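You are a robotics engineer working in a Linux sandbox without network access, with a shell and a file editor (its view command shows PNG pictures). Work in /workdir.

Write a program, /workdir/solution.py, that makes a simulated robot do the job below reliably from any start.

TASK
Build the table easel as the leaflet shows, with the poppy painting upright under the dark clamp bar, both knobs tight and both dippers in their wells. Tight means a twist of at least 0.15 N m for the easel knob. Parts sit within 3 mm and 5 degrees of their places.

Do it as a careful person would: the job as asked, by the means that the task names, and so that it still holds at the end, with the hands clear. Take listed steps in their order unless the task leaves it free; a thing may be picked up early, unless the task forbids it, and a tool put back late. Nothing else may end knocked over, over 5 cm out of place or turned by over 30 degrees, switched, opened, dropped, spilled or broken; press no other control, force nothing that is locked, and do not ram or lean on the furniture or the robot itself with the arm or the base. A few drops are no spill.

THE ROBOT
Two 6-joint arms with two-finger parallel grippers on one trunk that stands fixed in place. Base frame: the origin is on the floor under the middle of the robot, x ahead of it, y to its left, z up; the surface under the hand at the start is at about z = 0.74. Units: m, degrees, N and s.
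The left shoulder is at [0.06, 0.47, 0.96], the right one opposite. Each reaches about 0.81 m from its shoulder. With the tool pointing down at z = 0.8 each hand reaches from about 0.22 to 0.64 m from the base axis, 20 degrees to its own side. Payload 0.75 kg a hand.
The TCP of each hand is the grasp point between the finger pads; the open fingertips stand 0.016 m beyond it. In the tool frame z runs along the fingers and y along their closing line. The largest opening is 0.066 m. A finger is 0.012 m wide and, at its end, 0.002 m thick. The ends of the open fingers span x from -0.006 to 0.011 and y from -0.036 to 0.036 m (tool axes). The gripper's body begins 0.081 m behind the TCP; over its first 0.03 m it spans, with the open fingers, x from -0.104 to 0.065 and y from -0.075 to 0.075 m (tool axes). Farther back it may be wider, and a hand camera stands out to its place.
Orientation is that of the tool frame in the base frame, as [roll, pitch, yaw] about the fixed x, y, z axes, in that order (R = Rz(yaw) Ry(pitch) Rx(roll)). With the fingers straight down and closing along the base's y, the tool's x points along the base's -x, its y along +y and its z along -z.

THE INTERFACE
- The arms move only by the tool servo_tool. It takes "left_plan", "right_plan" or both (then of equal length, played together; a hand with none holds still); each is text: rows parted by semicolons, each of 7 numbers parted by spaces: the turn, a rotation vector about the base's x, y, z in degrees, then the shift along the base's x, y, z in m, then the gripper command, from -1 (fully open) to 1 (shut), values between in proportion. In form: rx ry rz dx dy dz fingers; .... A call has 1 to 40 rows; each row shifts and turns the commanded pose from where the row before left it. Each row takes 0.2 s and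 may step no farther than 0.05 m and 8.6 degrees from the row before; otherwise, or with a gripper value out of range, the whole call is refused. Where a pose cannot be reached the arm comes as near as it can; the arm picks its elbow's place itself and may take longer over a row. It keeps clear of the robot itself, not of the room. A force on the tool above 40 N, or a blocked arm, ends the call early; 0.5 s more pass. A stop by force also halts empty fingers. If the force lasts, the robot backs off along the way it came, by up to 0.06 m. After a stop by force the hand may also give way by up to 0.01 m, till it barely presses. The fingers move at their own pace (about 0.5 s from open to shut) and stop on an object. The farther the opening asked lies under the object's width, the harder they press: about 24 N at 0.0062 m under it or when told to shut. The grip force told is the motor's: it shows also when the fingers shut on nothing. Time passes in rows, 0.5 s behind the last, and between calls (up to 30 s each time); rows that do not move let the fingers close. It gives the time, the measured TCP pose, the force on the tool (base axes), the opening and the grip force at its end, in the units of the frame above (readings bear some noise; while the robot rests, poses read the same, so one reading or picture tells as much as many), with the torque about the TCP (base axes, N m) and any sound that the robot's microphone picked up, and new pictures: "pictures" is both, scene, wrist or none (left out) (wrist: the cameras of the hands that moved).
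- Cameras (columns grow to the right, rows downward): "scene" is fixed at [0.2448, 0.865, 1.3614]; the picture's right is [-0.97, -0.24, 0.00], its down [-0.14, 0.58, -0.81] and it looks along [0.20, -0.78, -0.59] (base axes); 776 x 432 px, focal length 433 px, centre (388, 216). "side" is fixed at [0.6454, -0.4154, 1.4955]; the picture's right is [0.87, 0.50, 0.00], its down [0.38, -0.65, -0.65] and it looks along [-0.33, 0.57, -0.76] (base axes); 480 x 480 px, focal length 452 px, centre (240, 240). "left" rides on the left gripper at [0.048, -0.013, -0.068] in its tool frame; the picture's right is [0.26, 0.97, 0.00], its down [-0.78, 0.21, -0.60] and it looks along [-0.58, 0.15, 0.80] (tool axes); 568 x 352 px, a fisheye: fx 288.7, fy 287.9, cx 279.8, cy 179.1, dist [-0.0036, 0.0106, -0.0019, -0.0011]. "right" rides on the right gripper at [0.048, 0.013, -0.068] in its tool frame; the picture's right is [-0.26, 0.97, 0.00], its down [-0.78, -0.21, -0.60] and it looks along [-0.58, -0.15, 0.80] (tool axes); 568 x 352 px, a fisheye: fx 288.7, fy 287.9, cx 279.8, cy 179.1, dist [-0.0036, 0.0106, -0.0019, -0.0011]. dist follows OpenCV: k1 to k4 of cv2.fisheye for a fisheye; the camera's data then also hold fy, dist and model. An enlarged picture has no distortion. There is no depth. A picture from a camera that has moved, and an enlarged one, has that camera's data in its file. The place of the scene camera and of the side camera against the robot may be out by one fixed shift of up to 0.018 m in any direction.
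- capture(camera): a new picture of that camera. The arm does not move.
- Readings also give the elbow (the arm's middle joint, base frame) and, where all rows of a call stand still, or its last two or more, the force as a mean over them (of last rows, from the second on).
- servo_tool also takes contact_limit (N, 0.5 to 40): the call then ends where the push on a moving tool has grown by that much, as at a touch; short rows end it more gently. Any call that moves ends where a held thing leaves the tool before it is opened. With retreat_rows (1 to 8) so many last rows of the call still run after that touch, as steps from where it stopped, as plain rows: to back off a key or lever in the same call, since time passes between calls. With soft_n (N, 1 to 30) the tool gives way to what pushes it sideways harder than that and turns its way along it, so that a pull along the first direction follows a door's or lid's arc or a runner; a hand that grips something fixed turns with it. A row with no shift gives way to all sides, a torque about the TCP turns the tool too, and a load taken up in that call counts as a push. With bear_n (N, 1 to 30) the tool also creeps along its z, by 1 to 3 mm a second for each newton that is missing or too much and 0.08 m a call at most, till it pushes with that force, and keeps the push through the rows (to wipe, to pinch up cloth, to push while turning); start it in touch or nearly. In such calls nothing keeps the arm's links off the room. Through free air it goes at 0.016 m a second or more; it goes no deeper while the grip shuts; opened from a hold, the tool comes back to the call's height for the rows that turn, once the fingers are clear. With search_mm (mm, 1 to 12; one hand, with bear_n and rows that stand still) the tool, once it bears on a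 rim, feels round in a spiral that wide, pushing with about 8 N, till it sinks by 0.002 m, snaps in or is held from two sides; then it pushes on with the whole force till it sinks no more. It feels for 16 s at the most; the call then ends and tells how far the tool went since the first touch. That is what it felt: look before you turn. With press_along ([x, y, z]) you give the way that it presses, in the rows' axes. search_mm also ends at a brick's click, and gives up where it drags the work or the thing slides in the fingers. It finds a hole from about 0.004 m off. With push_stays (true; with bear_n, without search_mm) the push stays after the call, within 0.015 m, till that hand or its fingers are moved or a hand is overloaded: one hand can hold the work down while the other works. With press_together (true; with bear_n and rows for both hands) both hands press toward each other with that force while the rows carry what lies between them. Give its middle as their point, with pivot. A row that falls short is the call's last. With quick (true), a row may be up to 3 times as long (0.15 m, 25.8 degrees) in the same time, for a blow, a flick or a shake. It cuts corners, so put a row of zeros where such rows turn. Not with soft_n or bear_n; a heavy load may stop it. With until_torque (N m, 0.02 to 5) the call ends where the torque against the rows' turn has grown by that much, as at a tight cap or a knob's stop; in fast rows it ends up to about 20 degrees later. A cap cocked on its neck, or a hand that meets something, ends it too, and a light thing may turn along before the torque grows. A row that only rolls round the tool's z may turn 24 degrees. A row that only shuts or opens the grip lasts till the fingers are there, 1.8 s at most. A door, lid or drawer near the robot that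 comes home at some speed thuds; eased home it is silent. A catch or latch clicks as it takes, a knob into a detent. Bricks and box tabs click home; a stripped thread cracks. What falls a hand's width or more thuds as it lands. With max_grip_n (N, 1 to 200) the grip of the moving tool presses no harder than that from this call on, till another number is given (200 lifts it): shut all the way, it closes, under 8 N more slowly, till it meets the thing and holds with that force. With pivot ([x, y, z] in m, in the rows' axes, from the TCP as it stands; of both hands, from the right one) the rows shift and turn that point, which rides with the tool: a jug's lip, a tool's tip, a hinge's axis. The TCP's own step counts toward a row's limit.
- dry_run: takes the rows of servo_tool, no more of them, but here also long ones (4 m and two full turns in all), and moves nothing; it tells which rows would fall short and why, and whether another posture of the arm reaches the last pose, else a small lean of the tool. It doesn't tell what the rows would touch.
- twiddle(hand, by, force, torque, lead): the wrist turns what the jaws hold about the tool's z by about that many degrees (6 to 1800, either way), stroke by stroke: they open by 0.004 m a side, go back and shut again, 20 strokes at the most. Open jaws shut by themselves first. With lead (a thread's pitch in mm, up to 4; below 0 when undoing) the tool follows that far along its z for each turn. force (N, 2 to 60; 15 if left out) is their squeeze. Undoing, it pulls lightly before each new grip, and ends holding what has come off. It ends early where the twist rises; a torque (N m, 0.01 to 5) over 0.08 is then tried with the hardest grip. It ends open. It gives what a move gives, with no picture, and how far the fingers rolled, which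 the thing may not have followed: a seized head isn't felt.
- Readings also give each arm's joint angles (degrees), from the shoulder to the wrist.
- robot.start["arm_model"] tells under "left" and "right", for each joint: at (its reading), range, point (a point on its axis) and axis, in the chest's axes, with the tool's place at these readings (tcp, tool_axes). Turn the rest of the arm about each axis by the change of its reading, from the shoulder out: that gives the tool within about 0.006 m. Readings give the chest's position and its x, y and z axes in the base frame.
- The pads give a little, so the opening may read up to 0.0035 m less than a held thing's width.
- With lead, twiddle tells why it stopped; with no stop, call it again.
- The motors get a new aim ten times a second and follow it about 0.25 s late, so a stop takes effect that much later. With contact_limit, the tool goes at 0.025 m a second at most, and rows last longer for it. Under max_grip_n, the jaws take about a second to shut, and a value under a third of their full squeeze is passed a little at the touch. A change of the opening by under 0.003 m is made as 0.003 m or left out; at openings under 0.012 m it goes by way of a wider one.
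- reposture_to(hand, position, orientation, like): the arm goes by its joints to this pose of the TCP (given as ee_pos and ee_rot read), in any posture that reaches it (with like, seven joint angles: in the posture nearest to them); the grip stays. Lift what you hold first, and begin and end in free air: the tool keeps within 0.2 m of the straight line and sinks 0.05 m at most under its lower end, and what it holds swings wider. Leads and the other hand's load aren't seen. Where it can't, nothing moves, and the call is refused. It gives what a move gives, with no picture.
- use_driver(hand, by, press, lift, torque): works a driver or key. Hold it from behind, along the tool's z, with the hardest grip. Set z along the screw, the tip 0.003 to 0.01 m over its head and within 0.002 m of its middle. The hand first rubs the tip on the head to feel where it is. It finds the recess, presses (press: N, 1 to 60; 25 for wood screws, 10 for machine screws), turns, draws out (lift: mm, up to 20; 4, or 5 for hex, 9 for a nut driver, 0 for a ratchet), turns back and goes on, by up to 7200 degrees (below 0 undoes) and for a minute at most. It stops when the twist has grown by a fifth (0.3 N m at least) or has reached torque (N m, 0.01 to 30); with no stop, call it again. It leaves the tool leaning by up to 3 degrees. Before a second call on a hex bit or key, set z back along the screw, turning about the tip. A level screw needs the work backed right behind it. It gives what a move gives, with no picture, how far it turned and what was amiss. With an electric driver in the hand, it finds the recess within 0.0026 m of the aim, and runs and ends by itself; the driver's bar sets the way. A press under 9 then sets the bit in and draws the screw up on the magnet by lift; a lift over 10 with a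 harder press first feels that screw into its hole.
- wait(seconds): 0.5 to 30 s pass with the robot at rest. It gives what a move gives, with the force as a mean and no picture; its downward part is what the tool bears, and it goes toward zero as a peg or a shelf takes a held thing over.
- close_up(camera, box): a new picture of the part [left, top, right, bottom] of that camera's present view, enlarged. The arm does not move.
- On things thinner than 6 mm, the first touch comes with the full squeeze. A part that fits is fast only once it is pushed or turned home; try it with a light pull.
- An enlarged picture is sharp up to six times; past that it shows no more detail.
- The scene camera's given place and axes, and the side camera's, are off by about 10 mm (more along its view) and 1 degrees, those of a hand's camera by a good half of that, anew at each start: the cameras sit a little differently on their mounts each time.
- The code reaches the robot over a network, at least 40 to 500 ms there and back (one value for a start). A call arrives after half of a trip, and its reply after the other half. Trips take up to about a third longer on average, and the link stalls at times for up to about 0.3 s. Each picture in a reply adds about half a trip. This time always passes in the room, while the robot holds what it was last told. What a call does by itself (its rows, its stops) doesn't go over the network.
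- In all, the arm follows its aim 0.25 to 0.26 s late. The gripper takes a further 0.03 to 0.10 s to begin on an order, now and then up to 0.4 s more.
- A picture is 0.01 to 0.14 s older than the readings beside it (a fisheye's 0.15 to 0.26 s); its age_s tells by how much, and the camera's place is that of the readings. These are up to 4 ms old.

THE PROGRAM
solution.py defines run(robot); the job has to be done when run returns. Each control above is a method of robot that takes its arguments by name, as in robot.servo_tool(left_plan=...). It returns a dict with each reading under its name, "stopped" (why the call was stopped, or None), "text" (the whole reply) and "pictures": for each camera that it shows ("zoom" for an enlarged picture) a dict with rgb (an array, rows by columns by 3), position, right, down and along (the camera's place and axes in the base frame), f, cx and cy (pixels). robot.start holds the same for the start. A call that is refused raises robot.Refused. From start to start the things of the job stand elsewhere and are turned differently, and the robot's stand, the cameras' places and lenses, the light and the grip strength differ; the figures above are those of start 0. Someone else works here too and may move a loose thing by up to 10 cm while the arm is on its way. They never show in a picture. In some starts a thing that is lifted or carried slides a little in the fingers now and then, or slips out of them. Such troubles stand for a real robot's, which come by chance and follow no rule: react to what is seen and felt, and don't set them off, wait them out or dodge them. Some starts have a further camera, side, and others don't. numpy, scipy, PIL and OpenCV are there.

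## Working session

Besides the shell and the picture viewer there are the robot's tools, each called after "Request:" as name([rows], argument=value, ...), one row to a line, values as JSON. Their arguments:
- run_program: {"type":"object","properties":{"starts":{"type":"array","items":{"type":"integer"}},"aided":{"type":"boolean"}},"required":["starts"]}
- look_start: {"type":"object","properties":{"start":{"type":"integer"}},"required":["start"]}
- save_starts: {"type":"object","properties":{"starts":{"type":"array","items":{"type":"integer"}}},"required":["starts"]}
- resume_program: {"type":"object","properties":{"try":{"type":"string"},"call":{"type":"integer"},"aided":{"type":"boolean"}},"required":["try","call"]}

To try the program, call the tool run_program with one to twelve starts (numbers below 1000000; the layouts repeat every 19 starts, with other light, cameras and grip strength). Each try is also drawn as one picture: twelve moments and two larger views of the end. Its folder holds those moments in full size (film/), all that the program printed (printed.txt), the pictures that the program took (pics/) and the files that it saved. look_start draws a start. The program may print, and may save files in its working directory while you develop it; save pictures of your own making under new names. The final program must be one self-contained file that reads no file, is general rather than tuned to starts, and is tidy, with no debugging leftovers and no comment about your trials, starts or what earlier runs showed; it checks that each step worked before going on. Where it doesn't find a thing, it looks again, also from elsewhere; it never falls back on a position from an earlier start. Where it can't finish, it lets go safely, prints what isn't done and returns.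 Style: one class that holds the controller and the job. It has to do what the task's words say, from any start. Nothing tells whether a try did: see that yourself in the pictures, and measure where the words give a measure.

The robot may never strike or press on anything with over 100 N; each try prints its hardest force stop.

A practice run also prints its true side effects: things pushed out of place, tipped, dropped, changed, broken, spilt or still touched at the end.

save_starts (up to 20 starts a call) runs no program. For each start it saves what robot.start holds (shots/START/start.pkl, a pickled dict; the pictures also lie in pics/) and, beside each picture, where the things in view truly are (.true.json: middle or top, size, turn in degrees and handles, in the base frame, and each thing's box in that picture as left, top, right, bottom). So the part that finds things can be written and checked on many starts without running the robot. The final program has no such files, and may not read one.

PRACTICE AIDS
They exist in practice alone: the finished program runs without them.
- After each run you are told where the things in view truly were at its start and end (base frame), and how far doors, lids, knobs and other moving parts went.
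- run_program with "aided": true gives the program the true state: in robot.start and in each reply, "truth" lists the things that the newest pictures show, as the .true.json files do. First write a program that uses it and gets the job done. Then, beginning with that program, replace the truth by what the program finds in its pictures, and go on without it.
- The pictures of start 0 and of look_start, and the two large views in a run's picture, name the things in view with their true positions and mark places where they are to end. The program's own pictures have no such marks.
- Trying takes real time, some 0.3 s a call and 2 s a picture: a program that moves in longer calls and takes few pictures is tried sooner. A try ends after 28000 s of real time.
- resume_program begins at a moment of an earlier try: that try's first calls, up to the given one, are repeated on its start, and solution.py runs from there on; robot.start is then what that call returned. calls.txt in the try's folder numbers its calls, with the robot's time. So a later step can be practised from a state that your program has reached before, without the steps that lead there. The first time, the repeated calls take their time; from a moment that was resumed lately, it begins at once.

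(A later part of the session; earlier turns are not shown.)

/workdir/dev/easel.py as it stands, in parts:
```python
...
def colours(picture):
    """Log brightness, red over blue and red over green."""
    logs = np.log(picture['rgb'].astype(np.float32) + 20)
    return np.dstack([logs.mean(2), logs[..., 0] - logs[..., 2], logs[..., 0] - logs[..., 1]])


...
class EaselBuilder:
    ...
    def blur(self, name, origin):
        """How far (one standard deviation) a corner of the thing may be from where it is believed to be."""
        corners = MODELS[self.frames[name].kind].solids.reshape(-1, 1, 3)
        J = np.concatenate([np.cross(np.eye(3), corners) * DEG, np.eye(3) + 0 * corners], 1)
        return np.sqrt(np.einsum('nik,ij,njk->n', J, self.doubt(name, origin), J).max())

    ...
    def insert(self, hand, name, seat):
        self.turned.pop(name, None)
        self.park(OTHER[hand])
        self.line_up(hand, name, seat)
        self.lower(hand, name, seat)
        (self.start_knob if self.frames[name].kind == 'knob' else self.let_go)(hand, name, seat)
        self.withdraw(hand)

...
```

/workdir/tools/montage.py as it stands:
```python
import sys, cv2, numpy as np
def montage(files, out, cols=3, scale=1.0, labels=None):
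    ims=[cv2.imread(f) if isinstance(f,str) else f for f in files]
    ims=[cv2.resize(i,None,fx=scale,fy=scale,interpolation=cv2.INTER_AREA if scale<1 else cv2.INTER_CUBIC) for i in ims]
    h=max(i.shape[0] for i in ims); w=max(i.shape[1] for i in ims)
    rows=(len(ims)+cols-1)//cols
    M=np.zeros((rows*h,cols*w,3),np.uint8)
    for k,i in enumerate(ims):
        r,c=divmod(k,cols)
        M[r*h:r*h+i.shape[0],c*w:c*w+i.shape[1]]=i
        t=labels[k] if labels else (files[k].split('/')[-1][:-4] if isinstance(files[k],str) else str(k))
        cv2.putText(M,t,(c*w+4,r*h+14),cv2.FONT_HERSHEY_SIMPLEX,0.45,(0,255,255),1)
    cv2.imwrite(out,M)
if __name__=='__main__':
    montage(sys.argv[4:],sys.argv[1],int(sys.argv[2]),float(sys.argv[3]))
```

Request:
run_program(starts=[115,116,128,130,127,131,126,114,117,125,121,123], aided=true)

```text
start 115: the program ran to its end; ended at 1978 s after 1099 calls; force stops 0; side effects: none; picture: runs/057_start115/film.png
truly, at the start (base frame, m): easel base middle [0.513, 0.148, 0.773], turned -82.0 degrees; easel post middle [0.49, 0.511, 0.773], turned -82.0 degrees; water dipper middle [0.385, -0.093, 0.769], turned -84.0 degrees; easel post middle [0.497, 0.462, 0.773], turned -82.0 degrees; water dipper middle [0.394, -0.182, 0.769], turned -84.0 degrees; easel ledge middle [0.462, -0.13, 0.776], turned -84.0 degrees; poppy painting middle [0.639, -0.113, 0.824], turned -84.0 degrees; easel clamp bar middle [0.54, -0.123, 0.771], turned -84.0 degrees; easel head rail middle [0.505, 0.402, 0.772], turned 8.0 degrees; easel knob middle [0.545, 0.343, 0.758], turned -166.0 degrees; easel knob middle [0.623, 0.35, 0.758], turned -82.0 degrees; easel parts board middle [0.504, -0.126, 0.759], turned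 -84.0 degrees; easel parts board middle [0.502, 0.422, 0.752], turned -82.0 degrees
truly, at the end (base frame, m): easel base middle [0.437, 0.138, 0.773], turned 16.0 degrees; easel post middle [0.501, 0.187, 0.896], turned -164.0 degrees; water dipper middle [0.424, 0.058, 0.769], turned -32.0 degrees; easel post middle [0.357, 0.147, 0.896], turned -74.0 degrees; water dipper middle [0.492, 0.076, 0.769], turned -127.0 degrees; easel ledge middle [0.435, 0.146, 0.815], turned 16.0 degrees; poppy painting middle [0.431, 0.155, 0.893], turned 16.0 degrees; easel clamp bar middle [0.427, 0.177, 0.971], turned 16.0 degrees; easel head rail middle [0.422, 0.189, 1.01], turned 16.0 degrees; easel knob middle [0.494, 0.211, 1.026], turned 127.0 degrees; easel knob middle [0.351, 0.17, 1.026], turned -73.0 degrees
the clamp bar is not where it was seen | the dipper 1 caught on its way down | ALL DONE

start 116: the program ran to its end; ended at 2047 s after 1202 calls; force stops 0; side effects: none; picture: runs/057_start116/film.png
truly, at the start (base frame, m): easel base middle [0.548, 0.116, 0.773], turned -94.0 degrees; easel post middle [0.549, 0.481, 0.773], turned -85.0 degrees; water dipper middle [0.426, -0.039, 0.769], turned 160.0 degrees; easel post middle [0.554, 0.431, 0.773], turned -85.0 degrees; water dipper middle [0.437, -0.159, 0.769], turned 147.0 degrees; easel ledge middle [0.511, -0.135, 0.776], turned -89.0 degrees; poppy painting middle [0.688, -0.132, 0.824], turned -89.0 degrees; easel clamp bar middle [0.623, -0.168, 0.768], turned 81.0 degrees; easel head rail middle [0.559, 0.372, 0.772], turned 5.0 degrees; easel knob middle [0.558, 0.321, 0.758], turned 116.0 degrees; easel knob middle [0.674, 0.313, 0.758], turned -85.0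 degrees; easel parts board middle [0.553, -0.134, 0.759], turned -89.0 degrees
truly, at the end (base frame, m): easel base middle [0.445, 0.143, 0.773], turned -4.0 degrees; easel post middle [0.372, 0.179, 0.896], turned 176.0 degrees; water dipper middle [0.406, 0.072, 0.769], turned 166.0 degrees; easel post middle [0.521, 0.169, 0.896], turned 176.0 degrees; water dipper middle [0.474, 0.067, 0.769], turned 169.0 degrees; easel ledge middle [0.446, 0.152, 0.815], turned -4.0 degrees; poppy painting middle [0.446, 0.162, 0.893], turned -4.0 degrees; easel clamp bar middle [0.448, 0.183, 0.971], turned -4.0 degrees; easel head rail middle [0.449, 0.196, 1.011], turned -4.0 degrees; easel knob middle [0.523, 0.193, 1.026], turned -136.0 degrees; easel knob middle [0.374, 0.203, 1.026], turned -123.0 degrees
the knob 1 caught on its way down | the dipper 2 is not where it was seen | ALL DONE

start 128: the program ran to its end; ended at 2288 s after 1206 calls; force stops 0; side effects: none; picture: runs/057_start128/film.png
truly, at the start (base frame, m): easel base middle [0.563, 0.055, 0.773], turned -94.0 degrees; easel post middle [0.543, 0.403, 0.773], turned -85.0 degrees; water dipper middle [0.452, -0.141, 0.769], turned -96.0 degrees; easel post middle [0.548, 0.353, 0.773], turned -85.0 degrees; water dipper middle [0.443, -0.231, 0.769], turned -96.0 degrees; easel ledge middle [0.52, -0.193, 0.776], turned -96.0 degrees; poppy painting middle [0.696, -0.21, 0.824], turned -96.0 degrees; easel clamp bar middle [0.578, -0.194, 0.771], turned 86.0 degrees; easel head rail middle [0.552, 0.293, 0.772], turned 5.0 degrees; easel knob middle [0.554, 0.23, 0.758], turned 115.0 degrees; easel knob middle [0.668, 0.235, 0.758], turned -85.0 degrees;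 easel parts board middle [0.551, 0.313, 0.752], turned -85.0 degrees
truly, at the end (base frame, m): easel base middle [0.444, 0.059, 0.773], turned 1.0 degrees; easel post middle [0.518, 0.091, 0.896], turned -179.0 degrees; water dipper middle [0.41, -0.015, 0.769], turned -146.0 degrees; easel post middle [0.369, 0.088, 0.896], turned -179.0 degrees; water dipper middle [0.481, -0.014, 0.769], turned 37.0 degrees; easel ledge middle [0.444, 0.067, 0.815], turned 1.0 degrees; poppy painting middle [0.445, 0.077, 0.893], turned 1.0 degrees; easel clamp bar middle [0.443, 0.099, 0.971], turned 1.0 degrees; easel head rail middle [0.443, 0.112, 1.011], turned 1.0 degrees; easel knob middle [0.517, 0.115, 1.026], turned -161.0 degrees; easel knob middle [0.369, 0.112, 1.026], turned -42.0 degrees
the clamp bar is not where it was seen | the knob 2 caught on its way down | ALL DONE

start 130: the program ran to its end; ended at 2092 s after 1264 calls; force stops 0; side effects: none; picture: runs/057_start130/film.png
truly, at the start (base frame, m): easel base middle [0.593, -0.058, 0.773], turned -91.0 degrees; easel post middle [0.556, 0.304, 0.773], turned -90.0 degrees; water dipper middle [0.438, -0.225, 0.769], turned -46.0 degrees; easel post middle [0.557, 0.254, 0.773], turned -90.0 degrees; water dipper middle [0.451, -0.361, 0.769], turned -85.0 degrees; easel ledge middle [0.52, -0.31, 0.776], turned -85.0 degrees; poppy painting middle [0.696, -0.295, 0.824], turned -85.0 degrees; easel clamp bar middle [0.598, -0.303, 0.771], turned -85.0 degrees; easel head rail middle [0.557, 0.194, 0.772], turned 0.0 degrees; easel knob middle [0.524, 0.149, 0.758], turned 75.0 degrees; easel knob middle [0.667, 0.127, 0.758], turned -90.0 degrees; easel parts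 board middle [0.562, -0.306, 0.759], turned -85.0 degrees; easel parts board middle [0.557, 0.214, 0.752], turned -90.0 degrees
truly, at the end (base frame, m): easel base middle [0.457, -0.023, 0.773], turned 0.0 degrees; easel post middle [0.531, 0.008, 0.896], turned -90.0 degrees; water dipper middle [0.492, -0.096, 0.769], turned 180.0 degrees; easel post middle [0.382, 0.007, 0.896], turned -180.0 degrees; water dipper middle [0.422, -0.098, 0.769], turned -151.0 degrees; easel ledge middle [0.457, -0.015, 0.815], turned 0.0 degrees; poppy painting middle [0.456, -0.005, 0.893], turned 0.0 degrees; easel clamp bar middle [0.456, 0.017, 0.971], turned 0.0 degrees; easel head rail middle [0.455, 0.03, 1.01], turned 0.0 degrees; easel knob middle [0.531, 0.032, 1.026], turned -2.0 degrees; easel knob middle [0.381, 0.032, 1.026], turned -65.0 degrees
the painting is not where it was seen | ALL DONE

start 127: the program ran to its end; ended at 2047 s after 1152 calls; force stops 0; side effects: none; picture: runs/057_start127/film.png
truly, at the start (base frame, m): easel base middle [0.524, 0.02, 0.773], turned -93.0 degrees; easel post middle [0.511, 0.365, 0.773], turned -90.0 degrees; water dipper middle [0.39, -0.18, 0.769], turned -103.0 degrees; easel post middle [0.511, 0.315, 0.773], turned -90.0 degrees; water dipper middle [0.391, -0.332, 0.769], turned -86.0 degrees; easel ledge middle [0.461, -0.282, 0.776], turned -86.0 degrees; poppy painting middle [0.637, -0.269, 0.824], turned -86.0 degrees; easel clamp bar middle [0.539, -0.276, 0.771], turned -86.0 degrees; easel head rail middle [0.511, 0.255, 0.772], turned 0.0 degrees; easel knob middle [0.496, 0.196, 0.758], turned -41.0 degrees; easel knob middle [0.621, 0.187, 0.758], turned -90.0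 degrees; easel parts board middle [0.503, -0.279, 0.759], turned -86.0 degrees; easel parts board middle [0.511, 0.275, 0.752], turned -90.0 degrees
truly, at the end (base frame, m): easel base middle [0.451, 0.03, 0.773], turned 0.0 degrees; easel post middle [0.526, 0.059, 0.896], turned -90.0 degrees; water dipper middle [0.415, -0.043, 0.769], turned 98.0 degrees; easel post middle [0.376, 0.06, 0.896], turned 178.0 degrees; water dipper middle [0.486, -0.044, 0.769], turned 95.0 degrees; easel ledge middle [0.451, 0.038, 0.815], turned 0.0 degrees; poppy painting middle [0.451, 0.048, 0.893], turned 0.0 degrees; easel clamp bar middle [0.451, 0.069, 0.971], turned 0.0 degrees; easel head rail middle [0.451, 0.082, 1.011], turned 0.0 degrees; easel knob middle [0.376, 0.084, 1.027], turned -104.0 degrees; easel knob middle [0.526, 0.083, 1.027], turned -101.0 degrees
the dipper 2 is not where it was seen | ALL DONE

start 131: the program ran to its end; ended at 2134 s after 1133 calls; force stops 0; side effects: none; picture: runs/057_start131/film.png
truly, at the start (base frame, m): easel base middle [0.492, 0.001, 0.773], turned 74.0 degrees; easel post middle [0.505, 0.345, 0.773], turned -90.0 degrees; water dipper middle [0.408, -0.171, 0.769], turned -8.0 degrees; easel post middle [0.505, 0.295, 0.773], turned -90.0 degrees; water dipper middle [0.415, -0.291, 0.769], turned 20.0 degrees; easel ledge middle [0.477, -0.276, 0.776], turned -88.0 degrees; poppy painting middle [0.653, -0.27, 0.824], turned -88.0 degrees; easel clamp bar middle [0.561, -0.269, 0.771], turned -71.0 degrees; easel head rail middle [0.505, 0.235, 0.772], turned 0.0 degrees; easel knob middle [0.501, 0.193, 0.758], turned 163.0 degrees; easel knob middle [0.615, 0.167, 0.758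], turned -90.0 degrees; easel parts board middle [0.518, -0.275, 0.759], turned -88.0 degrees
truly, at the end (base frame, m): easel base middle [0.444, -0.019, 0.773], turned 75.0 degrees; easel post middle [0.396, -0.084, 0.896], turned 165.0 degrees; water dipper middle [0.525, -0.004, 0.769], turned -43.0 degrees; easel post middle [0.434, 0.061, 0.896], turned 165.0 degrees; water dipper middle [0.507, -0.071, 0.769], turned -32.0 degrees; easel ledge middle [0.436, -0.017, 0.815], turned 75.0 degrees; poppy painting middle [0.427, -0.013, 0.893], turned 75.0 degrees; easel clamp bar middle [0.405, -0.009, 0.971], turned 75.0 degrees; easel head rail middle [0.393, -0.006, 1.01], turned -105.0 degrees; easel knob middle [0.372, -0.077, 1.026], turned 113.0 degrees; easel knob middle [0.41, 0.066, 1.026], turned -30.0 degrees
the painting caught on its way down | the knob 1 is not where it was seen | ALL DONE

start 126: the program ran to its end; ended at 1681 s after 977 calls; force stops 0; side effects: none; picture: runs/057_start126/film.png
truly, at the start (base frame, m): easel base middle [0.409, -0.049, 0.773], turned -93.0 degrees; easel post middle [0.409, 0.295, 0.773], turned -89.0 degrees; water dipper middle [0.29, -0.26, 0.769], turned -90.0 degrees; easel post middle [0.409, 0.245, 0.773], turned -89.0 degrees; water dipper middle [0.281, -0.389, 0.769], turned -167.0 degrees; easel ledge middle [0.363, -0.305, 0.776], turned -90.0 degrees; poppy painting middle [0.54, -0.305, 0.824], turned -90.0 degrees; easel clamp bar middle [0.459, -0.297, 0.771], turned -63.0 degrees; easel head rail middle [0.41, 0.185, 0.772], turned 1.0 degrees; easel knob middle [0.395, 0.103, 0.758], turned 30.0 degrees; easel knob middle [0.521, 0.118, 0.758],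 turned -89.0 degrees; easel parts board middle [0.409, 0.205, 0.752], turned -89.0 degrees; easel parts board middle [0.405, -0.305, 0.759], turned -90.0 degrees; red painting shirt middle [0.562, -0.587, 0.762], its own corners (two of the hem, then the upper outer ends) [[0.542, -0.629, 0.741], [0.576, -0.594, 0.762], [0.495, -0.671, 0.743], [0.636, -0.619, 0.741]], the middle of its top edge [0.484, -0.487, 0.744], 24% lying open; easel leaflet middle [0.721, -0.104, 0.873], turned -82.0 degrees
truly, at the end (base frame, m): easel base middle [0.342, -0.048, 0.773], turned 75.0 degrees; easel post middle [0.294, -0.113, 0.896], turned 165.0 degrees; water dipper middle [0.422, -0.034, 0.769], turned -133.0 degrees; easel post middle [0.332, 0.032, 0.897], turned 165.0 degrees; water dipper middle [0.404, -0.101, 0.769], turned 153.0 degrees; easel ledge middle [0.334, -0.046, 0.815], turned 75.0 degrees; poppy painting middle [0.325, -0.043, 0.893], turned 75.0 degrees; easel clamp bar middle [0.303, -0.039, 0.971], turned 75.0 degrees; easel head rail middle [0.291, -0.035, 1.011], turned -105.0 degrees; easel knob middle [0.27, -0.107, 1.026], turned 63.0 degrees; easel knob middle [0.308, 0.037, 1.027], turned -84.0 degrees
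ALL DONE

start 114: the program ran to its end; ended at 1663 s after 998 calls; force stops 0; side effects: none; picture: runs/057_start114/film.png
truly, at the start (base frame, m): easel base middle [0.443, 0.13, 0.773], turned -85.0 degrees; easel post middle [0.405, 0.495, 0.773], turned -90.0 degrees; water dipper middle [0.284, -0.076, 0.769], turned -92.0 degrees; easel post middle [0.405, 0.445, 0.773], turned -90.0 degrees; water dipper middle [0.281, -0.166, 0.769], turned -92.0 degrees; easel ledge middle [0.356, -0.123, 0.776], turned -92.0 degrees; poppy painting middle [0.532, -0.129, 0.824], turned -92.0 degrees; easel clamp bar middle [0.475, -0.118, 0.764], turned -83.0 degrees; easel head rail middle [0.405, 0.385, 0.772], turned 0.0 degrees; easel knob middle [0.456, 0.314, 0.758], turned -57.0 degrees; easel knob middle [0.517, 0.289, 0.758], turned 86.0 degrees; easel parts board middle [0.405, 0.405, 0.752], turned -90.0 degrees; easel parts board middle [0.398, -0.125, 0.759], turned -92.0 degrees; easel leaflet middle [0.714, 0.199, 0.873], turned -96.0 degrees
truly, at the end (base frame, m): easel base middle [0.357, 0.149, 0.773], turned -74.0 degrees; easel post middle [0.366, 0.229, 0.896], turned -74.0 degrees; water dipper middle [0.277, 0.163, 0.769], turned -120.0 degrees; easel post middle [0.406, 0.086, 0.896], turned -164.0 degrees; water dipper middle [0.295, 0.095, 0.769], turned 62.0 degrees; easel ledge middle [0.365, 0.151, 0.815], turned -74.0 degrees; poppy painting middle [0.373, 0.153, 0.893], turned -74.0 degrees; easel clamp bar middle [0.395, 0.16, 0.971], turned -74.0 degrees; easel head rail middle [0.408, 0.164, 1.01], turned 106.0 degrees; easel knob middle [0.43, 0.092, 1.026], turned 18.0 degrees; easel knob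 middle [0.389, 0.235, 1.026], turned 172.0 degrees; easel parts board middle [0.405, 0.405, 0.752], turned -90.0 degrees
ALL DONE

start 117: the program ran to its end; ended at 1849 s after 873 calls; force stops 0; side effects: none; picture: runs/057_start117/film.png
truly, at the start (base frame, m): easel base middle [0.57, 0.044, 0.773], turned 93.0 degrees; easel post middle [0.518, 0.404, 0.773], turned -93.0 degrees; water dipper middle [0.38, -0.173, 0.769], turned -87.0 degrees; easel post middle [0.515, 0.354, 0.773], turned -93.0 degrees; water dipper middle [0.377, -0.065, 0.76], turned 44.0 degrees; easel ledge middle [0.455, -0.215, 0.776], turned -87.0 degrees; poppy painting middle [0.632, -0.207, 0.824], turned -87.0 degrees; easel clamp bar middle [0.533, -0.211, 0.771], turned -87.0 degrees; easel head rail middle [0.511, 0.294, 0.772], turned -3.0 degrees; easel knob middle [0.471, 0.178, 0.754], turned 22.0 degrees; easel knob middle [0.617, 0.22, 0.758], turned -93.0 degrees; easel parts board middle [0.497, -0.213, 0.759], turned -87.0 degrees; easel parts board middle [0.512, 0.314, 0.752], turned -93.0 degrees
truly, at the end (base frame, m): easel base middle [0.451, 0.048, 0.773], turned 15.0 degrees; easel post middle [0.371, 0.058, 0.896], turned -165.0 degrees; water dipper middle [0.379, -0.173, 0.769], turned -87.0 degrees; easel post middle [0.515, 0.097, 0.896], turned -165.0 degrees; water dipper middle [0.378, -0.28, 0.769], turned -17.0 degrees; easel ledge middle [0.45, 0.056, 0.815], turned 15.0 degrees; poppy painting middle [0.447, 0.067, 0.893], turned 16.0 degrees; easel clamp bar middle [0.538, 0.342, 0.779], turned 26.0 degrees; easel head rail middle [0.512, 0.293, 0.772], turned -4.0 degrees; easel knob middle [0.387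, 0.27, 0.758], turned -117.0 degrees; easel knob middle [0.617, 0.22, 0.758], turned -93.0 degrees
the clamp bar caught on its way down | the clamp bar and its place could not be seen together | the clamp bar and its place could not be seen together | the clamp bar and its place could not be seen together | the clamp bar and its place could not be seen together | the clamp bar and its place could not be seen together | NOT DONE fitting the clamp bar | the clamp bar does not stand where it was put

start 125: the program ran to its end; ended at 2030 s after 1212 calls; force stops 0; side effects: none; picture: runs/057_start125/film.png
truly, at the start (base frame, m): easel base middle [0.45, 0.095, 0.773], turned -92.0 degrees; easel post middle [0.389, 0.451, 0.773], turned -85.0 degrees; water dipper middle [0.289, -0.127, 0.769], turned -85.0 degrees; easel post middle [0.393, 0.401, 0.773], turned -85.0 degrees; water dipper middle [0.297, -0.217, 0.769], turned -85.0 degrees; easel ledge middle [0.366, -0.165, 0.776], turned -85.0 degrees; poppy painting middle [0.542, -0.15, 0.824], turned -85.0 degrees; easel clamp bar middle [0.444, -0.158, 0.771], turned -85.0 degrees; easel head rail middle [0.399, 0.342, 0.772], turned 5.0 degrees; easel knob middle [0.41, 0.272, 0.758], turned 39.0 degrees; easel knob middle [0.519, 0.301, 0.758], turned -159.0 degrees; easel parts board middle [0.408, -0.162, 0.759], turned -85.0 degrees; easel parts board middle [0.397, 0.362, 0.752], turned -85.0 degrees; easel leaflet middle [0.74, 0.07, 0.873], turned -81.0 degrees
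truly, at the end (base frame, m): easel base middle [0.304, 0.065, 0.773], turned -89.0 degrees; easel post middle [0.333, 0.14, 0.896], turned -179.0 degrees; water dipper middle [0.229, 0.099, 0.769], turned -175.0 degrees; easel post middle [0.335, -0.01, 0.896], turned -179.0 degrees; water dipper middle [0.23, 0.029, 0.769], turned -139.0 degrees; easel ledge middle [0.312, 0.064, 0.815], turned -90.0 degrees; poppy painting middle [0.321, 0.065, 0.893], turned -89.0 degrees; easel clamp bar middle [0.344, 0.065, 0.971], turned -89.0 degrees; easel head rail middle [0.357, 0.066, 1.01], turned 91.0 degrees; easel knob middle [0.359, -0.009, 1.026], turned 128.0 degrees; easel knob middle [0.358, 0.14, 1.026], turned 130.0 degrees; easel parts board middle [0.397, 0.362, 0.752], turned -85.0 degrees
the dipper 1 could not be lined up | ALL DONE

start 121: the program ran to its end; ended at 1883 s after 1063 calls; force stops 0; side effects: none; picture: runs/057_start121/film.png
truly, at the start (base frame, m): easel base middle [0.482, 0.009, 0.773], turned 99.0 degrees; easel post middle [0.455, 0.345, 0.773], turned -90.0 degrees; water dipper middle [0.341, -0.151, 0.769], turned 15.0 degrees; easel post middle [0.455, 0.295, 0.773], turned -90.0 degrees; water dipper middle [0.326, -0.337, 0.769], turned 88.0 degrees; easel ledge middle [0.413, -0.255, 0.776], turned -90.0 degrees; poppy painting middle [0.59, -0.255, 0.824], turned -90.0 degrees; easel clamp bar middle [0.491, -0.255, 0.771], turned -90.0 degrees; easel head rail middle [0.455, 0.235, 0.772], turned 0.0 degrees; easel knob middle [0.335, 0.124, 0.754], turned 93.0 degrees; easel knob middle [0.565, 0.167, 0.758], turned -90.0 degrees; easel parts board middle [0.455, -0.255, 0.759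], turned -90.0 degrees; easel parts board middle [0.455, 0.255, 0.752], turned -90.0 degrees; easel leaflet middle [0.731, -0.018, 0.873], turned -90.0 degrees
truly, at the end (base frame, m): easel base middle [0.372, -0.024, 0.773], turned 90.0 degrees; easel post middle [0.342, 0.051, 0.896], turned 180.0 degrees; water dipper middle [0.447, -0.059, 0.769], turned 32.0 degrees; easel post middle [0.342, -0.098, 0.896], turned 180.0 degrees; water dipper middle [0.447, 0.012, 0.769], turned -24.0 degrees; easel ledge middle [0.364, -0.023, 0.815], turned 90.0 degrees; poppy painting middle [0.354, -0.019, 0.893], turned 90.0 degrees; easel clamp bar middle [0.332, -0.024, 0.971], turned 90.0 degrees; easel head rail middle [0.32, -0.023, 1.011], turned -90.0 degrees; easel knob middle [0.318, -0.098, 1.026], turned 18.0 degrees; easel knob middle [0.318, 0.051, 1.026], turned 146.0 degrees
the post 2 caught on its way down | ALL DONE

start 123: the program ran to its end; ended at 1810 s after 1063 calls; force stops 0; side effects: none; picture: runs/057_start123/film.png
truly, at the start (base frame, m): easel base middle [0.504, 0.117, 0.773], turned -91.0 degrees; easel post middle [0.506, 0.458, 0.773], turned -88.0 degrees; water dipper middle [0.398, -0.099, 0.769], turned -97.0 degrees; easel post middle [0.508, 0.409, 0.773], turned -88.0 degrees; water dipper middle [0.412, -0.038, 0.769], turned -20.0 degrees; easel ledge middle [0.465, -0.152, 0.776], turned -97.0 degrees; poppy painting middle [0.641, -0.173, 0.824], turned -97.0 degrees; easel clamp bar middle [0.591, -0.124, 0.76], turned -84.0 degrees; easel head rail middle [0.51, 0.349, 0.772], turned 2.0 degrees; easel knob middle [0.515, 0.27, 0.758], turned -119.0 degrees; easel knob middle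 [0.623, 0.285, 0.758], turned -88.0 degrees; easel parts board middle [0.509, 0.369, 0.752], turned -88.0 degrees; easel parts board middle [0.507, -0.157, 0.759], turned -97.0 degrees
truly, at the end (base frame, m): easel base middle [0.447, 0.106, 0.773], turned 1.0 degrees; easel post middle [0.373, 0.136, 0.896], turned -179.0 degrees; water dipper middle [0.414, 0.032, 0.769], turned -20.0 degrees; easel post middle [0.522, 0.138, 0.896], turned -179.0 degrees; water dipper middle [0.484, 0.034, 0.769], turned -40.0 degrees; easel ledge middle [0.448, 0.115, 0.815], turned 1.0 degrees; poppy painting middle [0.446, 0.125, 0.893], turned 1.0 degrees; easel clamp bar middle [0.447, 0.146, 0.971], turned 1.0 degrees; easel head rail middle [0.447, 0.159, 1.011], turned 1.0 degrees; easel knob middle [0.521, 0.162, 1.026], turned -164.0 degrees; easel knob middle [0.373, 0.16, 1.026], turned 83.0 degrees
ALL DONE
```

```bash
cd /workdir; awk '/STEP 9/,/STEP 11/' runs/057_start121/log.txt | grep -v "load kept" | cut -c1-190 | head -45; echo; awk '/STEP 10/,/NOT DONE/' runs/057_start117/log.txt | cut -c1-200 | head -50; grep -h facing runs/057_*/log.txt | awk '{printf "%s/%s ", $3,$4}'
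```

```text
[388] STEP 9 fitting the painting
[388] pick painting right skew -10 merit 2.52 [  3.  -0. 146.] [ 0.  0. -1.]
[403]   closed [10.1 -0.1 -0.1 -0.   2.1 -0.5] [ 9.1  0.2  0.1 -0.   1.7 -0.9] 5.1 7.9 marks None
[411]   closed [ 9.1  0.2  0.1 -0.   1.7 -0.9] [ 0.1  0.3  0.1 -0.1  0.   0. ] 3.0 32.9 marks 17
[411]   load meas [ 0.1  0.3  0.1 -0.1  0.   0. ] blur 1.4 3.0
[423]   load meas [ 0.1  0.4  0.2  0.3  0.  -0.2] blur 1.6 3.0
[429]   load meas [ 0.   0.4  0.2  0.4  0.  -0.2] blur 1.6 3.0
[432]   inspect True [ 0.7  0.8 -0.5] [0.79 0.49 0.5 ] ['base 0.89', 'ledge 0.89', 'post 1 0.92', 'painting 0.75', 'painting 0.83']
[435]   inspect True [ 0.6 -0.4 -0.1] [0.49 0.36 0.48] ['base 0.85', 'ledge 0.91', 'post 1 0.84', 'painting 1.00']
[443]   load meas [ 0.   0.4  0.1 -0.   0.1 -0.9] blur 1.8 3.0
[448]       came 13 [-0.  -0.  -0.  -0.1  0.6 -0.8]
[449]       slid 8 [ 0.   0.2  0.1 -2.8  0.9 -4.9] [0.4, -0.3, 0.9]
[450]       slid -1 [ 0.1 -0.1  0.1 -0.1 -0.4  1.8] [-2.5, -5.0, 5.4]
[453]       slid -2 [-0.3 -0.2  0.2  0.2 -0.5  2.7] [1.5, 4.6, 13.7]
[453]   lowered [-0.3 -0.2  0.2  0.2 -0.5  0.7] [1.5, 4.6, 13.7]
[460]   inspect True [3.8 0.  0.6] [1.21 0.42 0.94] ['base 0.98', 'ledge 0.90', 'post 1 0.78', 'painting 0.88']
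[463]   inspect True [-1.8 -1.2  0.8] [1.13 0.61 1.51] ['base 0.93', 'ledge 0.89', 'post 1 0.80', 'painting 0.69', 'painting 0.80']
[466]   inspect True [-0.9  0.1 -1.6] [1.01 0.53 1.27] ['base 0.92', 'post 1 0.79', 'ledge 0.91', 'painting 1.00']
[466]   seated True [-0.8 -0.3 -0.   1.1 -1.   0. ] | true z post 896 dipp 769 post 896 dipp 769 ledg 815 pain 893
== s9 call 466 t=778 cpu=179
[466] STEP 10 fitting the clamp bar
[466] pick clamp bar right skew 0 merit 2.90 [ 2. -4. 19.] [ 0.17  0.   -0.98]
[471]   facing [33. 34.]
[482]   closed [-0.1 -0.1  0.2  0.5 -0.3 -0.5] [ 0.1 -0.2  0.2  0.3 -0.  -0.5] 39.1 33.4 marks 33
[495]   facing [84. 62.]
[495]   inspect True [-0.7 -0.1 -0.9] [1.11 0.84 0.49] ['painting 0.87', 'post 1 0.80', 'post 2 0.72', 'clamp bar 0.88', 'clamp bar 0.88', 'clamp bar 0.78']
[498]   facing [95. 66.]
[498]   inspect True [-0.2 -0.2 -0.4] [0.82 0.82 0.45] ['painting 0.83', 'painting 0.74', 'post 1 0.67', 'post 2 0.84', 'clamp bar 0.97', 'clamp bar 0.98', 'clamp bar 0.79']
[506]       came 8 [-0.   0.1 -0.  -0.5  0.2  0.2]
[507]       slid 61 [ 0.5 -0.1 -0.1 -0.4  0.9 -2.8] [1.6, 2.8, 2.9]
[508]       slid 55 [ 0.3 -0.1  0.4  0.1  1.  -1.6] [1.5, 1.9, 2.8]
[511]       slid 45 [ 0.4 -0.2  0.4 -0.1  1.5 -2.8] [1.4, 3.7, 2.4]
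[512]       slid 35 [ 0.2 -0.  -0.  -1.  -0.9  1.1] [1.4, 1.3, 2.6]
[513]       slid 25 [ 0.3 -0.2  0.1  1.   0.9 -0.3] [0.2, 1.4, 2.6]
[516]       slid -1 [ 0.2 -0.4  0.1  0.2  0.1  0.9] [1.4, 3.3, 13.3]
[519]       slid -3 [ 0.2 -0.5  0.1  0.5  0.1  2.8] [0.2, 1.9, 12.3]
[519]   lowered [ 0.2 -0.5  0.1  0.5  0.1 -0.2] [0.2, 1.9, 12.3]
[526]   inspect True [ 0.  -0.1 -0.8] [0.35 0.47 0.62] ['post 2 0.79', 'post 2 0.79', 'post 1 0.53', 'painting 1.00', 'clamp bar 0.96']
[526]   seated True [-1.1  0.  -0.1  0.   0.  -0.8] | true z post 896 dipp 769 post 896 dipp 769 ledg 815 pain 893 clam 971
== s10 call 526 t=871 cpu=182
[526] STEP 11 fitting the head rail

[564] STEP 10 fitting the clamp bar
[564] pick clamp bar right skew 0 merit 1.49 [ 4. -4. 18.] [-0.17  0.   -0.98]
[568]   facing [42. 33.]
[580]   closed [ 0.1  0.2  0.1  1.3 -0.5 -1.4] [-0.2  0.4  0.2  1.1 -0.  -1.6] 39.2 32.1 marks 43
[583]   load kept [-0.2  0.4  0.2  1.1 -0.  -1.6] blur 1.9 39.2
[583] handover right [-26.  -4.  18.] [ 0.87  0.   -0.5 ]
[586]   load kept [-0.2  0.4  0.2  1.1 -0.  -1.6] blur 2.2 39.2
[590]   facing [31. 30.]
[597]   closed [-0.3  0.   0.1 -0.6 -0.1  0.1] [-1.3 -2.5 -0.1 -1.3 -0.  -0.6] 39.2 32.2 marks None
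[602]   load meas [-1.3 -2.5 -0.1 -1.3 -0.  -0.6] blur 7.2 39.2
[606]   load meas [  1.1   6.   -1.4 -16.8   0.8  45.6] blur 2.3 39.2
[609]   load MOVED [  1.7   7.8  -1.3 -15.4   0.4  48.9] blur 3.5 39.2
[612]   facing [36. 28.]
[612]   inspect True [-0.2 -0.1 -1.2] [ 5.68  5.71 11.21] ['painting 0.82', 'painting 0.78', 'post 2 0.70', 'post 1 0.84', 'clamp bar 0.25', 'clamp bar 0.74', 'clamp bar 0.71', 'clamp bar 0.61']
[615]   inspect False [ 0.2  0.5 -1.3] [ 5.66  5.69 11.21] ['painting 1.00', 'post 2 0.85', 'post 1 0.91', 'clamp bar 0.22', 'clamp bar 0.30']
[618]   inspect False [-0.1 -0.1 -0.5] [ 5.66  5.68 11.21] ['painting 0.98', 'post 2 0.83', 'post 1 0.83', 'clamp bar 0.30', 'clamp bar 0.19']
[621]   inspect False [ 0.  -0.  -0.2] [ 5.66  5.68 11.21] ['painting 0.96', 'post 2 0.85', 'post 1 0.94', 'clamp bar 0.39', 'clamp bar 0.35']
[624]   inspect False [-0.1 -0.  -0.1] [ 5.65  5.68 11.21] ['painting 0.98', 'post 2 0.78', 'post 1 0.83', 'clamp bar 0.30', 'clamp bar 0.32']
[627]   inspect False [ 0.  -0.1 -0.2] [ 5.65  5.68 11.21] ['painting 0.96', 'post 2 0.76', 'post 1 0.87', 'clamp bar 0.33', 'clamp bar 0.22']
[630]   load MOVEDmeas [-157.9    3.5  -70.9  -29.5  -10.4  103.2] blur 1.8 39.2
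[635]       came 8 [ 0.1  0.2 -0.1  0.1  0.3 -2.4]
[636]       slid 61 [-0.3  0.1 -0.   0.4 -0.   0.1] [-2.2, 4.5, 0.2]
[637]       slid 55 [-0.2 -0.2 -0.1  0.7 -0.3  1. ] [0.4, -0.9, 3.3]
[639]   load lostmeas [-158.1    3.5  -71.1  -29.3   -9.9  101.8] blur 2.0 39.2
[640]       slid 45 [-0.8 -1.2 -0.4  1.8 -2.7 12.3] [-1.4, -0.8, 11.4]
[641]       slid 81 [ 0.   0.  -0.   0.2 -0.4 -4.7] [0.0, 0.0, -4.9]
[641]   lowered [ 0.   0.  -0.   0.2 -0.4 76.3] [0.0, 0.0, -4.9]
Setback: the clamp bar caught on its way down
[649]    seek load False 0.26 near 0.24 [ 0.  0.  0. -0. -0.  0.]
[661] search []
[661] searched; lost set()
[664]   load meas [-157.9    3.5  -71.8  -29.5   -9.6  100.5] blur 2.0 39.2
[666]   load MOVED [-157.3    4.2  -72.1  -30.2  -10.4   99.9] blur 3.8 39.2
[669]   inspect False [0.2 0.1 0.7] [1.57 1.25 1.4 ] ['post 1 0.70', 'post 1 0.72', 'painting 0.93', 'post 2 0.53', 'clamp bar 0.02', 'clamp bar 0.33']
[672]   inspect False [-0.1  0.2  0.4] [1.57 1.25 1.4 ] ['painting 1.00', 'post 1 0.77', 'post 2 0.67', 'clamp bar 0.10', 'clamp bar 0.11']
[675]   inspect False [-0.1  0.   0.4] [1.57 1.25 1.4 ] ['painting 0.98', 'post 2 0.89', 'post 1 0.89', 'clamp bar 0.11', 'clamp bar 0.33']
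[678]   inspect False [-0.1  0.1  0.6] [1.57 1.25 1.4 ] ['painting 0.89', 'post 2 0.81', 'post 1 0.65', 'clamp bar 0.18', 'clamp bar 0.38']
[681]   inspect False [0.  0.1 0.3] [1.57 1.25 1.4 ] ['painting 0.97', 'post 1 0.84', 'post 2 0.88', 'clamp bar 0.08', 'clamp bar 0.32']
[684]   inspect False [0.  0.1 0.2] [1.57 1.25 1.4 ] ['painting 0.96', 'post 1 0.88', 'post 2 0.58', 'clamp bar 0.05', 'clamp bar 0.29']
Setback: the clamp bar and its place could not be seen together
[692]    seek load False 0.27 near 0.27 [ 0.  0.  0. -0. -0.  0.]
[704] search []
[704] searched; lost set()
[707]   load meas [-157.5    5.5  -72.2  -30.7  -10.1   99.3] blur 1.9 39.2
[709]   load lostmeas [-155.8    4.5  -75.8  -35.4   -9.8   99.5] blur 2.0 39.2
[713]   inspect False [-0.1  0.   0.2] [1.06 1.08 0.94] ['painting 0.85', 'post 1 0.72', 'post 2 0.73', 'clamp bar 0.19', 'clamp bar 0.25']
[716]   inspect False [-0.   0.   0.1] [1.06 1.08 0.94] ['painting 0.82', 'painting 0.82', 'post 1 0.89', 'post 2 0.55', 'clamp bar 0.16', 'clamp bar 0.23']
[719]   inspect False [-0.   0.   0.1] [1.06 1.08 0.94] ['painting 0.93', 'post 2 0.62', 'post 1 0.82', 'clamp bar 0.09', 'clamp bar 0.43']
[722]   inspect False [0.  0.1 0.5] [1.06 1.08 0.94] ['painting 0.92', 'post 2 0.68', 'post 1 0.86', 'clamp bar 0.13', 'clamp bar 0.28']
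[725]   inspect False [-0.  -0.1  0. ] [1.06 1.08 0.94] ['painting 0.94', 'post 1 0.89', 'post 2 0.51', 'clamp bar 0.19', 'clamp bar 0.33']
[23./15.] [33./32.] [45./36.] [83./59.] [80./64.] [34./33.] [101./68.] [50./51.] [27./24.] [29./20.] [32./27.] [76./45.] [42./33.] [31./30.] [36./28.] [33./34.] [84./62.] [95./66.] [59./41.] [41./30.] [47./40.] [62./45.] [63./45.] [90./61.] [73./68.] [33./33.] [71./55.] [73./57.] [69./54.] [49./46.] [61./50.] [70./49.] [37./34.] [49./41.] [46./39.] [43./40.] [38./29.] [34./28.] [74./65.] [66./46.] [32./22.] [28./21.] [76./60.] 
```

```bash
cd /workdir; ls runs/057_start117/v0{59,60,61,62,63}*.jpg | tr '\n' ' '; python3 tools/montage.py view/a.png 4 0.6 $(ls runs/057_start117/v0{590,594,597,602,606,609,612,615,629,630,639}_*.jpg 2>/dev/null)
```

```text
runs/057_start117/v0590_left.jpg runs/057_start117/v0593_left.jpg runs/057_start117/v0597_left.jpg runs/057_start117/v0602_left.jpg runs/057_start117/v0606_left.jpg runs/057_start117/v0609_left.jpg runs/057_start117/v0612_right.jpg runs/057_start117/v0615_right.jpg runs/057_start117/v0618_right.jpg runs/057_start117/v0621_right.jpg runs/057_start117/v0624_right.jpg runs/057_start117/v0627_right.jpg runs/057_start117/v0630_left.jpg runs/057_start117/v0639_left.jpg 
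```

View /workdir/view/a.png

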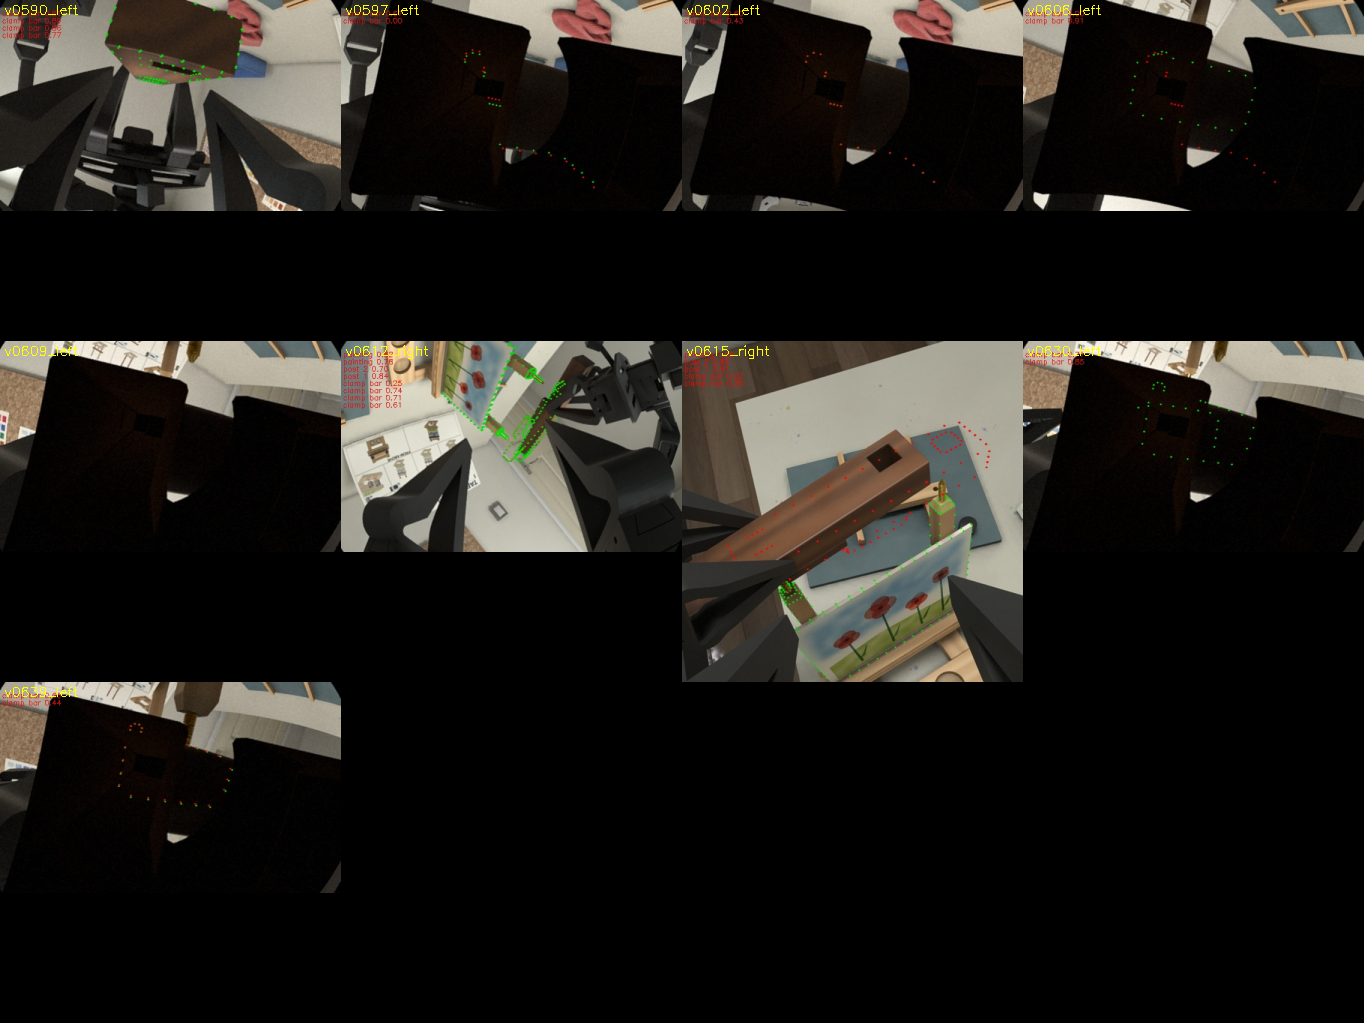

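```bash
cd /workdir/dev; ls ../runs/057_start117/pics | sed -n '1,3p'; cat > /tmp/n.py <<'E'
import sys; sys.path.insert(0,'/workdir/dev')
from aid import *
for run in ('057_start117','057_start121','057_start115','057_start130','053_start88'):
  fs=sorted(glob.glob('/workdir/runs/%s/pics/*_left.png'%run))[5:80:6]+sorted(glob.glob('/workdir/runs/%s/pics/*_zoom.png'%run))[5:80:10]
  for kind in ('left','zoom'):
    I=[];C=[]
    for f in fs:
        if kind not in f.split('/')[-1]: continue
        rgb=cv2.imread(f)[...,::-1]; t=colours({'rgb':rgb})
        s=cv2.blur(t,(1,6)); ch=np.sqrt(gaussian_filter1d(s,.9,axis=1,order=1)**2@[1,2,2])
        pk=(ch[:,1:-1]>ch[:,:-2])&(ch[:,1:-1]>=ch[:,2:]); I.append(np.exp(s[:,1:-1,0])[pk]-20); C.append(ch[:,1:-1][pk])
    I,C=np.concatenate(I),np.concatenate(C)
    print(run,kind,[ '%d:%.3f'%(a,np.median(C[(I>=a)&(I<b)])) for a,b in zip((0,8,15,25,40,70,120),(8,15,25,40,70,120,255)) if ((I>=a)&(I<b)).sum()>100])
E
python3 /tmp/n.py; cd ..; for k in 116 128; do echo "--- $k"; grep -B22 -m1 "knob . caught" runs/057_start$k/log.txt | cut -c1-210; done
```

```text
000_left.json
000_left.png
000_right.json
057_start117 left ['0:0.046', '8:0.042', '15:0.033', '25:0.026', '40:0.021', '70:0.015', '120:0.008']
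057_start117 zoom ['0:0.053', '8:0.049', '15:0.041', '25:0.028', '40:0.023', '70:0.014', '120:0.008']
057_start121 left ['0:0.041', '8:0.042', '15:0.032', '25:0.026', '40:0.019', '70:0.015', '120:0.008']
057_start121 zoom ['0:0.039', '8:0.033', '15:0.022', '25:0.012', '40:0.012', '70:0.009', '120:0.004']
057_start115 left ['0:0.032', '8:0.028', '15:0.023', '25:0.018', '40:0.014', '70:0.011', '120:0.006']
057_start115 zoom ['0:0.027', '8:0.021', '15:0.021', '25:0.017', '40:0.015', '70:0.008', '120:0.003']
057_start130 left ['0:0.016', '8:0.017', '15:0.014', '25:0.011', '40:0.010', '70:0.009', '120:0.004']
057_start130 zoom ['0:0.022', '8:0.019', '15:0.016', '25:0.013', '40:0.012', '70:0.007', '120:0.003']
053_start88 left ['0:0.024', '8:0.019', '15:0.016', '25:0.013', '40:0.009', '70:0.008', '120:0.005']
053_start88 zoom ['0:0.034', '8:0.023', '15:0.018', '25:0.011', '40:0.007', '70:0.006', '120:0.004']
--- 116
[797]   seated True [ 0.1  0.1 -0.   0.  -0.3 -1.4] | true z post 896 dipp 769 post 896 dipp 769 ledg 815 pain 893 clam 971 head 1011 knob 1026
== s12 call 797 t=1330 cpu=223
[797] STEP 13 fitting the knob
[797] pick knob 1 left skew 0 merit 2.09 [-1.  5. 17.] [ 0.13 -0.48 -0.87]
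[811]   closed [ 0.1  0.2  0.1 -0.1 -0.5  0.1] [ 0.   0.5  0.1 -0.  -0.3  0.6] 26.5 32.9 marks 24
[814]   load MOVED [ 0.   0.5  0.1 -1.7 -0.3  2.2] blur 2.2 26.4
[818]   load kept [ 0.   0.5  0.1 -1.7 -0.3  2.2] blur 2.5 26.4
[820]   load kept [ 0.   0.5  0.1 -1.7 -0.3  2.2] blur 2.7 26.4
[822]   peer True [0.  0.4 0.2] [4.65 4.63 1.95 1.54 1.41 1.32] ['clamp bar 0.86', 'head rail 0.00']
[825]   inspect True [-1.4 -0.3 -2. ] [0.53 0.72 0.49] ['clamp bar 0.82', 'clamp bar 0.91', 'head rail 0.94', 'post 2 0.93', 'knob 1 0.72', 'knob 1 0.75']
[828]   load kept [-0.1 -3.   0.  -1.7 -0.2  2.3] blur 1.0 26.4
[830]   peer True [-0.  -0.1  0.1] [1.06 1.08 1.95 0.58 0.72 0.53] ['clamp bar 0.93']
[845]       came 20 [ 0.   0.1  0.2 -0.2  0.2 -1.5]
[846]       slid 5 [-0.1 -0.4  0.3  1.6 -0.7  2. ] [0.0, 1.4, 8.6]
[848]   load kept [-0.1 -3.   0.  -1.7 -0.2  2.4] blur 1.2 26.4
[849]       slid 3 [-0.4 -0.8  0.2  2.6 -1.4  3.7] [-0.3, 2.2, 9.4]
[851]   load kept [-0.1 -3.   0.  -1.7 -0.2  2.4] blur 1.4 26.4
[853]   peer True [0.1 0.5 0.2] [2.09 2.09 2.03 0.88 0.84 0.84] ['clamp bar 0.73', 'clamp bar 0.62', 'head rail 0.67']
[856]   inspect True [-0.2 -0.9 -0.6] [0.51 0.59 0.45] ['clamp bar 0.92', 'head rail 1.00', 'post 2 0.68', 'knob 1 0.81', 'knob 1 0.81']
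[856]   on stud False [-0.4 -0.8  0.2  2.6 -1.4  6.7] [-2.4 -3.6  0.2  2.5 -1.6  6.3]
[857]       slid 27 [ 0.2  0.1 -0.1  1.6  0.9 -2.3] [-5.7, 1.8, -2.4]
[857]   lowered [ 0.2  0.1 -0.1  1.6  0.9 24.7] [-5.7, 1.8, -2.4]
Setback: the knob 1 caught on its way down
--- 128
[627]   seated True [ 0.8 -0.1 -0.2  0.1 -0.2  1.1] | true z post 896 dipp 769 post 896 dipp 769 ledg 815 pain 893 clam 971 head 1011
== s11 call 627 t=1177 cpu=211
[627] STEP 12 fitting the knob
[627] pick knob 2 left skew 0 merit 1.67 [-0.  1. 20.] [ 0.32 -0.56 -0.77]
[640]   closed [-0.2  0.2 -0.1  0.2 -0.3  1.2] [-0.5 -0.9  0.4  0.2 -0.2  1.2] 26.5 30.9 marks 41
[643]   load MOVED [-0.7 -0.6  0.6 -0.1 -0.2  1.6] blur 1.3 26.5
[647]   load kept [-0.7 -0.6  0.6 -0.1 -0.2  1.6] blur 1.4 26.2
[649]   load kept [-0.7 -0.6  0.6 -0.1 -0.2  1.6] blur 1.5 26.2
[651]   peer True [ 0.5  0.9 -0.4] [1.21 1.38 1.97 1.28 0.96 0.79] ['head rail 0.95']
[655]   inspect True [-0.4  0.1 -2.8] [0.46 0.78 0.49] ['clamp bar 0.73', 'clamp bar 0.70', 'head rail 0.94', 'post 2 0.81', 'knob 2 1.00']
[658]   load kept [-0.8  0.2  0.6  0.  -0.3  1.2] blur 1.0 26.2
[660]   peer True [-0.2  0.2  0.3] [1.18 0.91 1.98 0.5  0.75 0.5 ] ['head rail 0.96']
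[670]       came 15 [-0.1 -0.1 -0.1 -0.4 -0.4  1.1]
[671]       slid 5 [ 0.2 -0.1 -0.6 -0.1  0.5  2.7] [0.4, 0.0, 5.2]
[673]   load MOVED [-1.   0.4  0.8  0.3 -0.3  1.5] blur 1.4 26.5
[674]       slid 3 [ 0.6 -0.6 -1.1  1.8 -0.2  3.8] [2.9, -3.0, 12.1]
[676]   load kept [-1.   0.4  0.8  0.3 -0.3  1.5] blur 1.4 26.5
[678]   peer True [-0.4 -2.1  0.2] [1.46 1.43 2.26 1.26 0.88 0.76] ['head rail 0.95']
[681]   inspect True [-0.4 -0.4  0.3] [0.45 0.7  0.46] ['clamp bar 0.92', 'head rail 0.89', 'post 2 0.92', 'knob 2 0.79', 'knob 2 0.79']
[681]   on stud False [ 0.6 -0.6 -1.1  1.8 -0.2  6.8] [-2.  -1.5 -1.4  1.1 -2.7  6.9]
[682]       slid 27 [-0.7 -0.1  0.3 -1.3 -1.5 -2.2] [-6.8, 5.8, -5.5]
[682]   lowered [-0.7 -0.1  0.3 -1.3 -1.5 24.8] [-6.8, 5.8, -5.5]
Setback: the knob 2 caught on its way down
```

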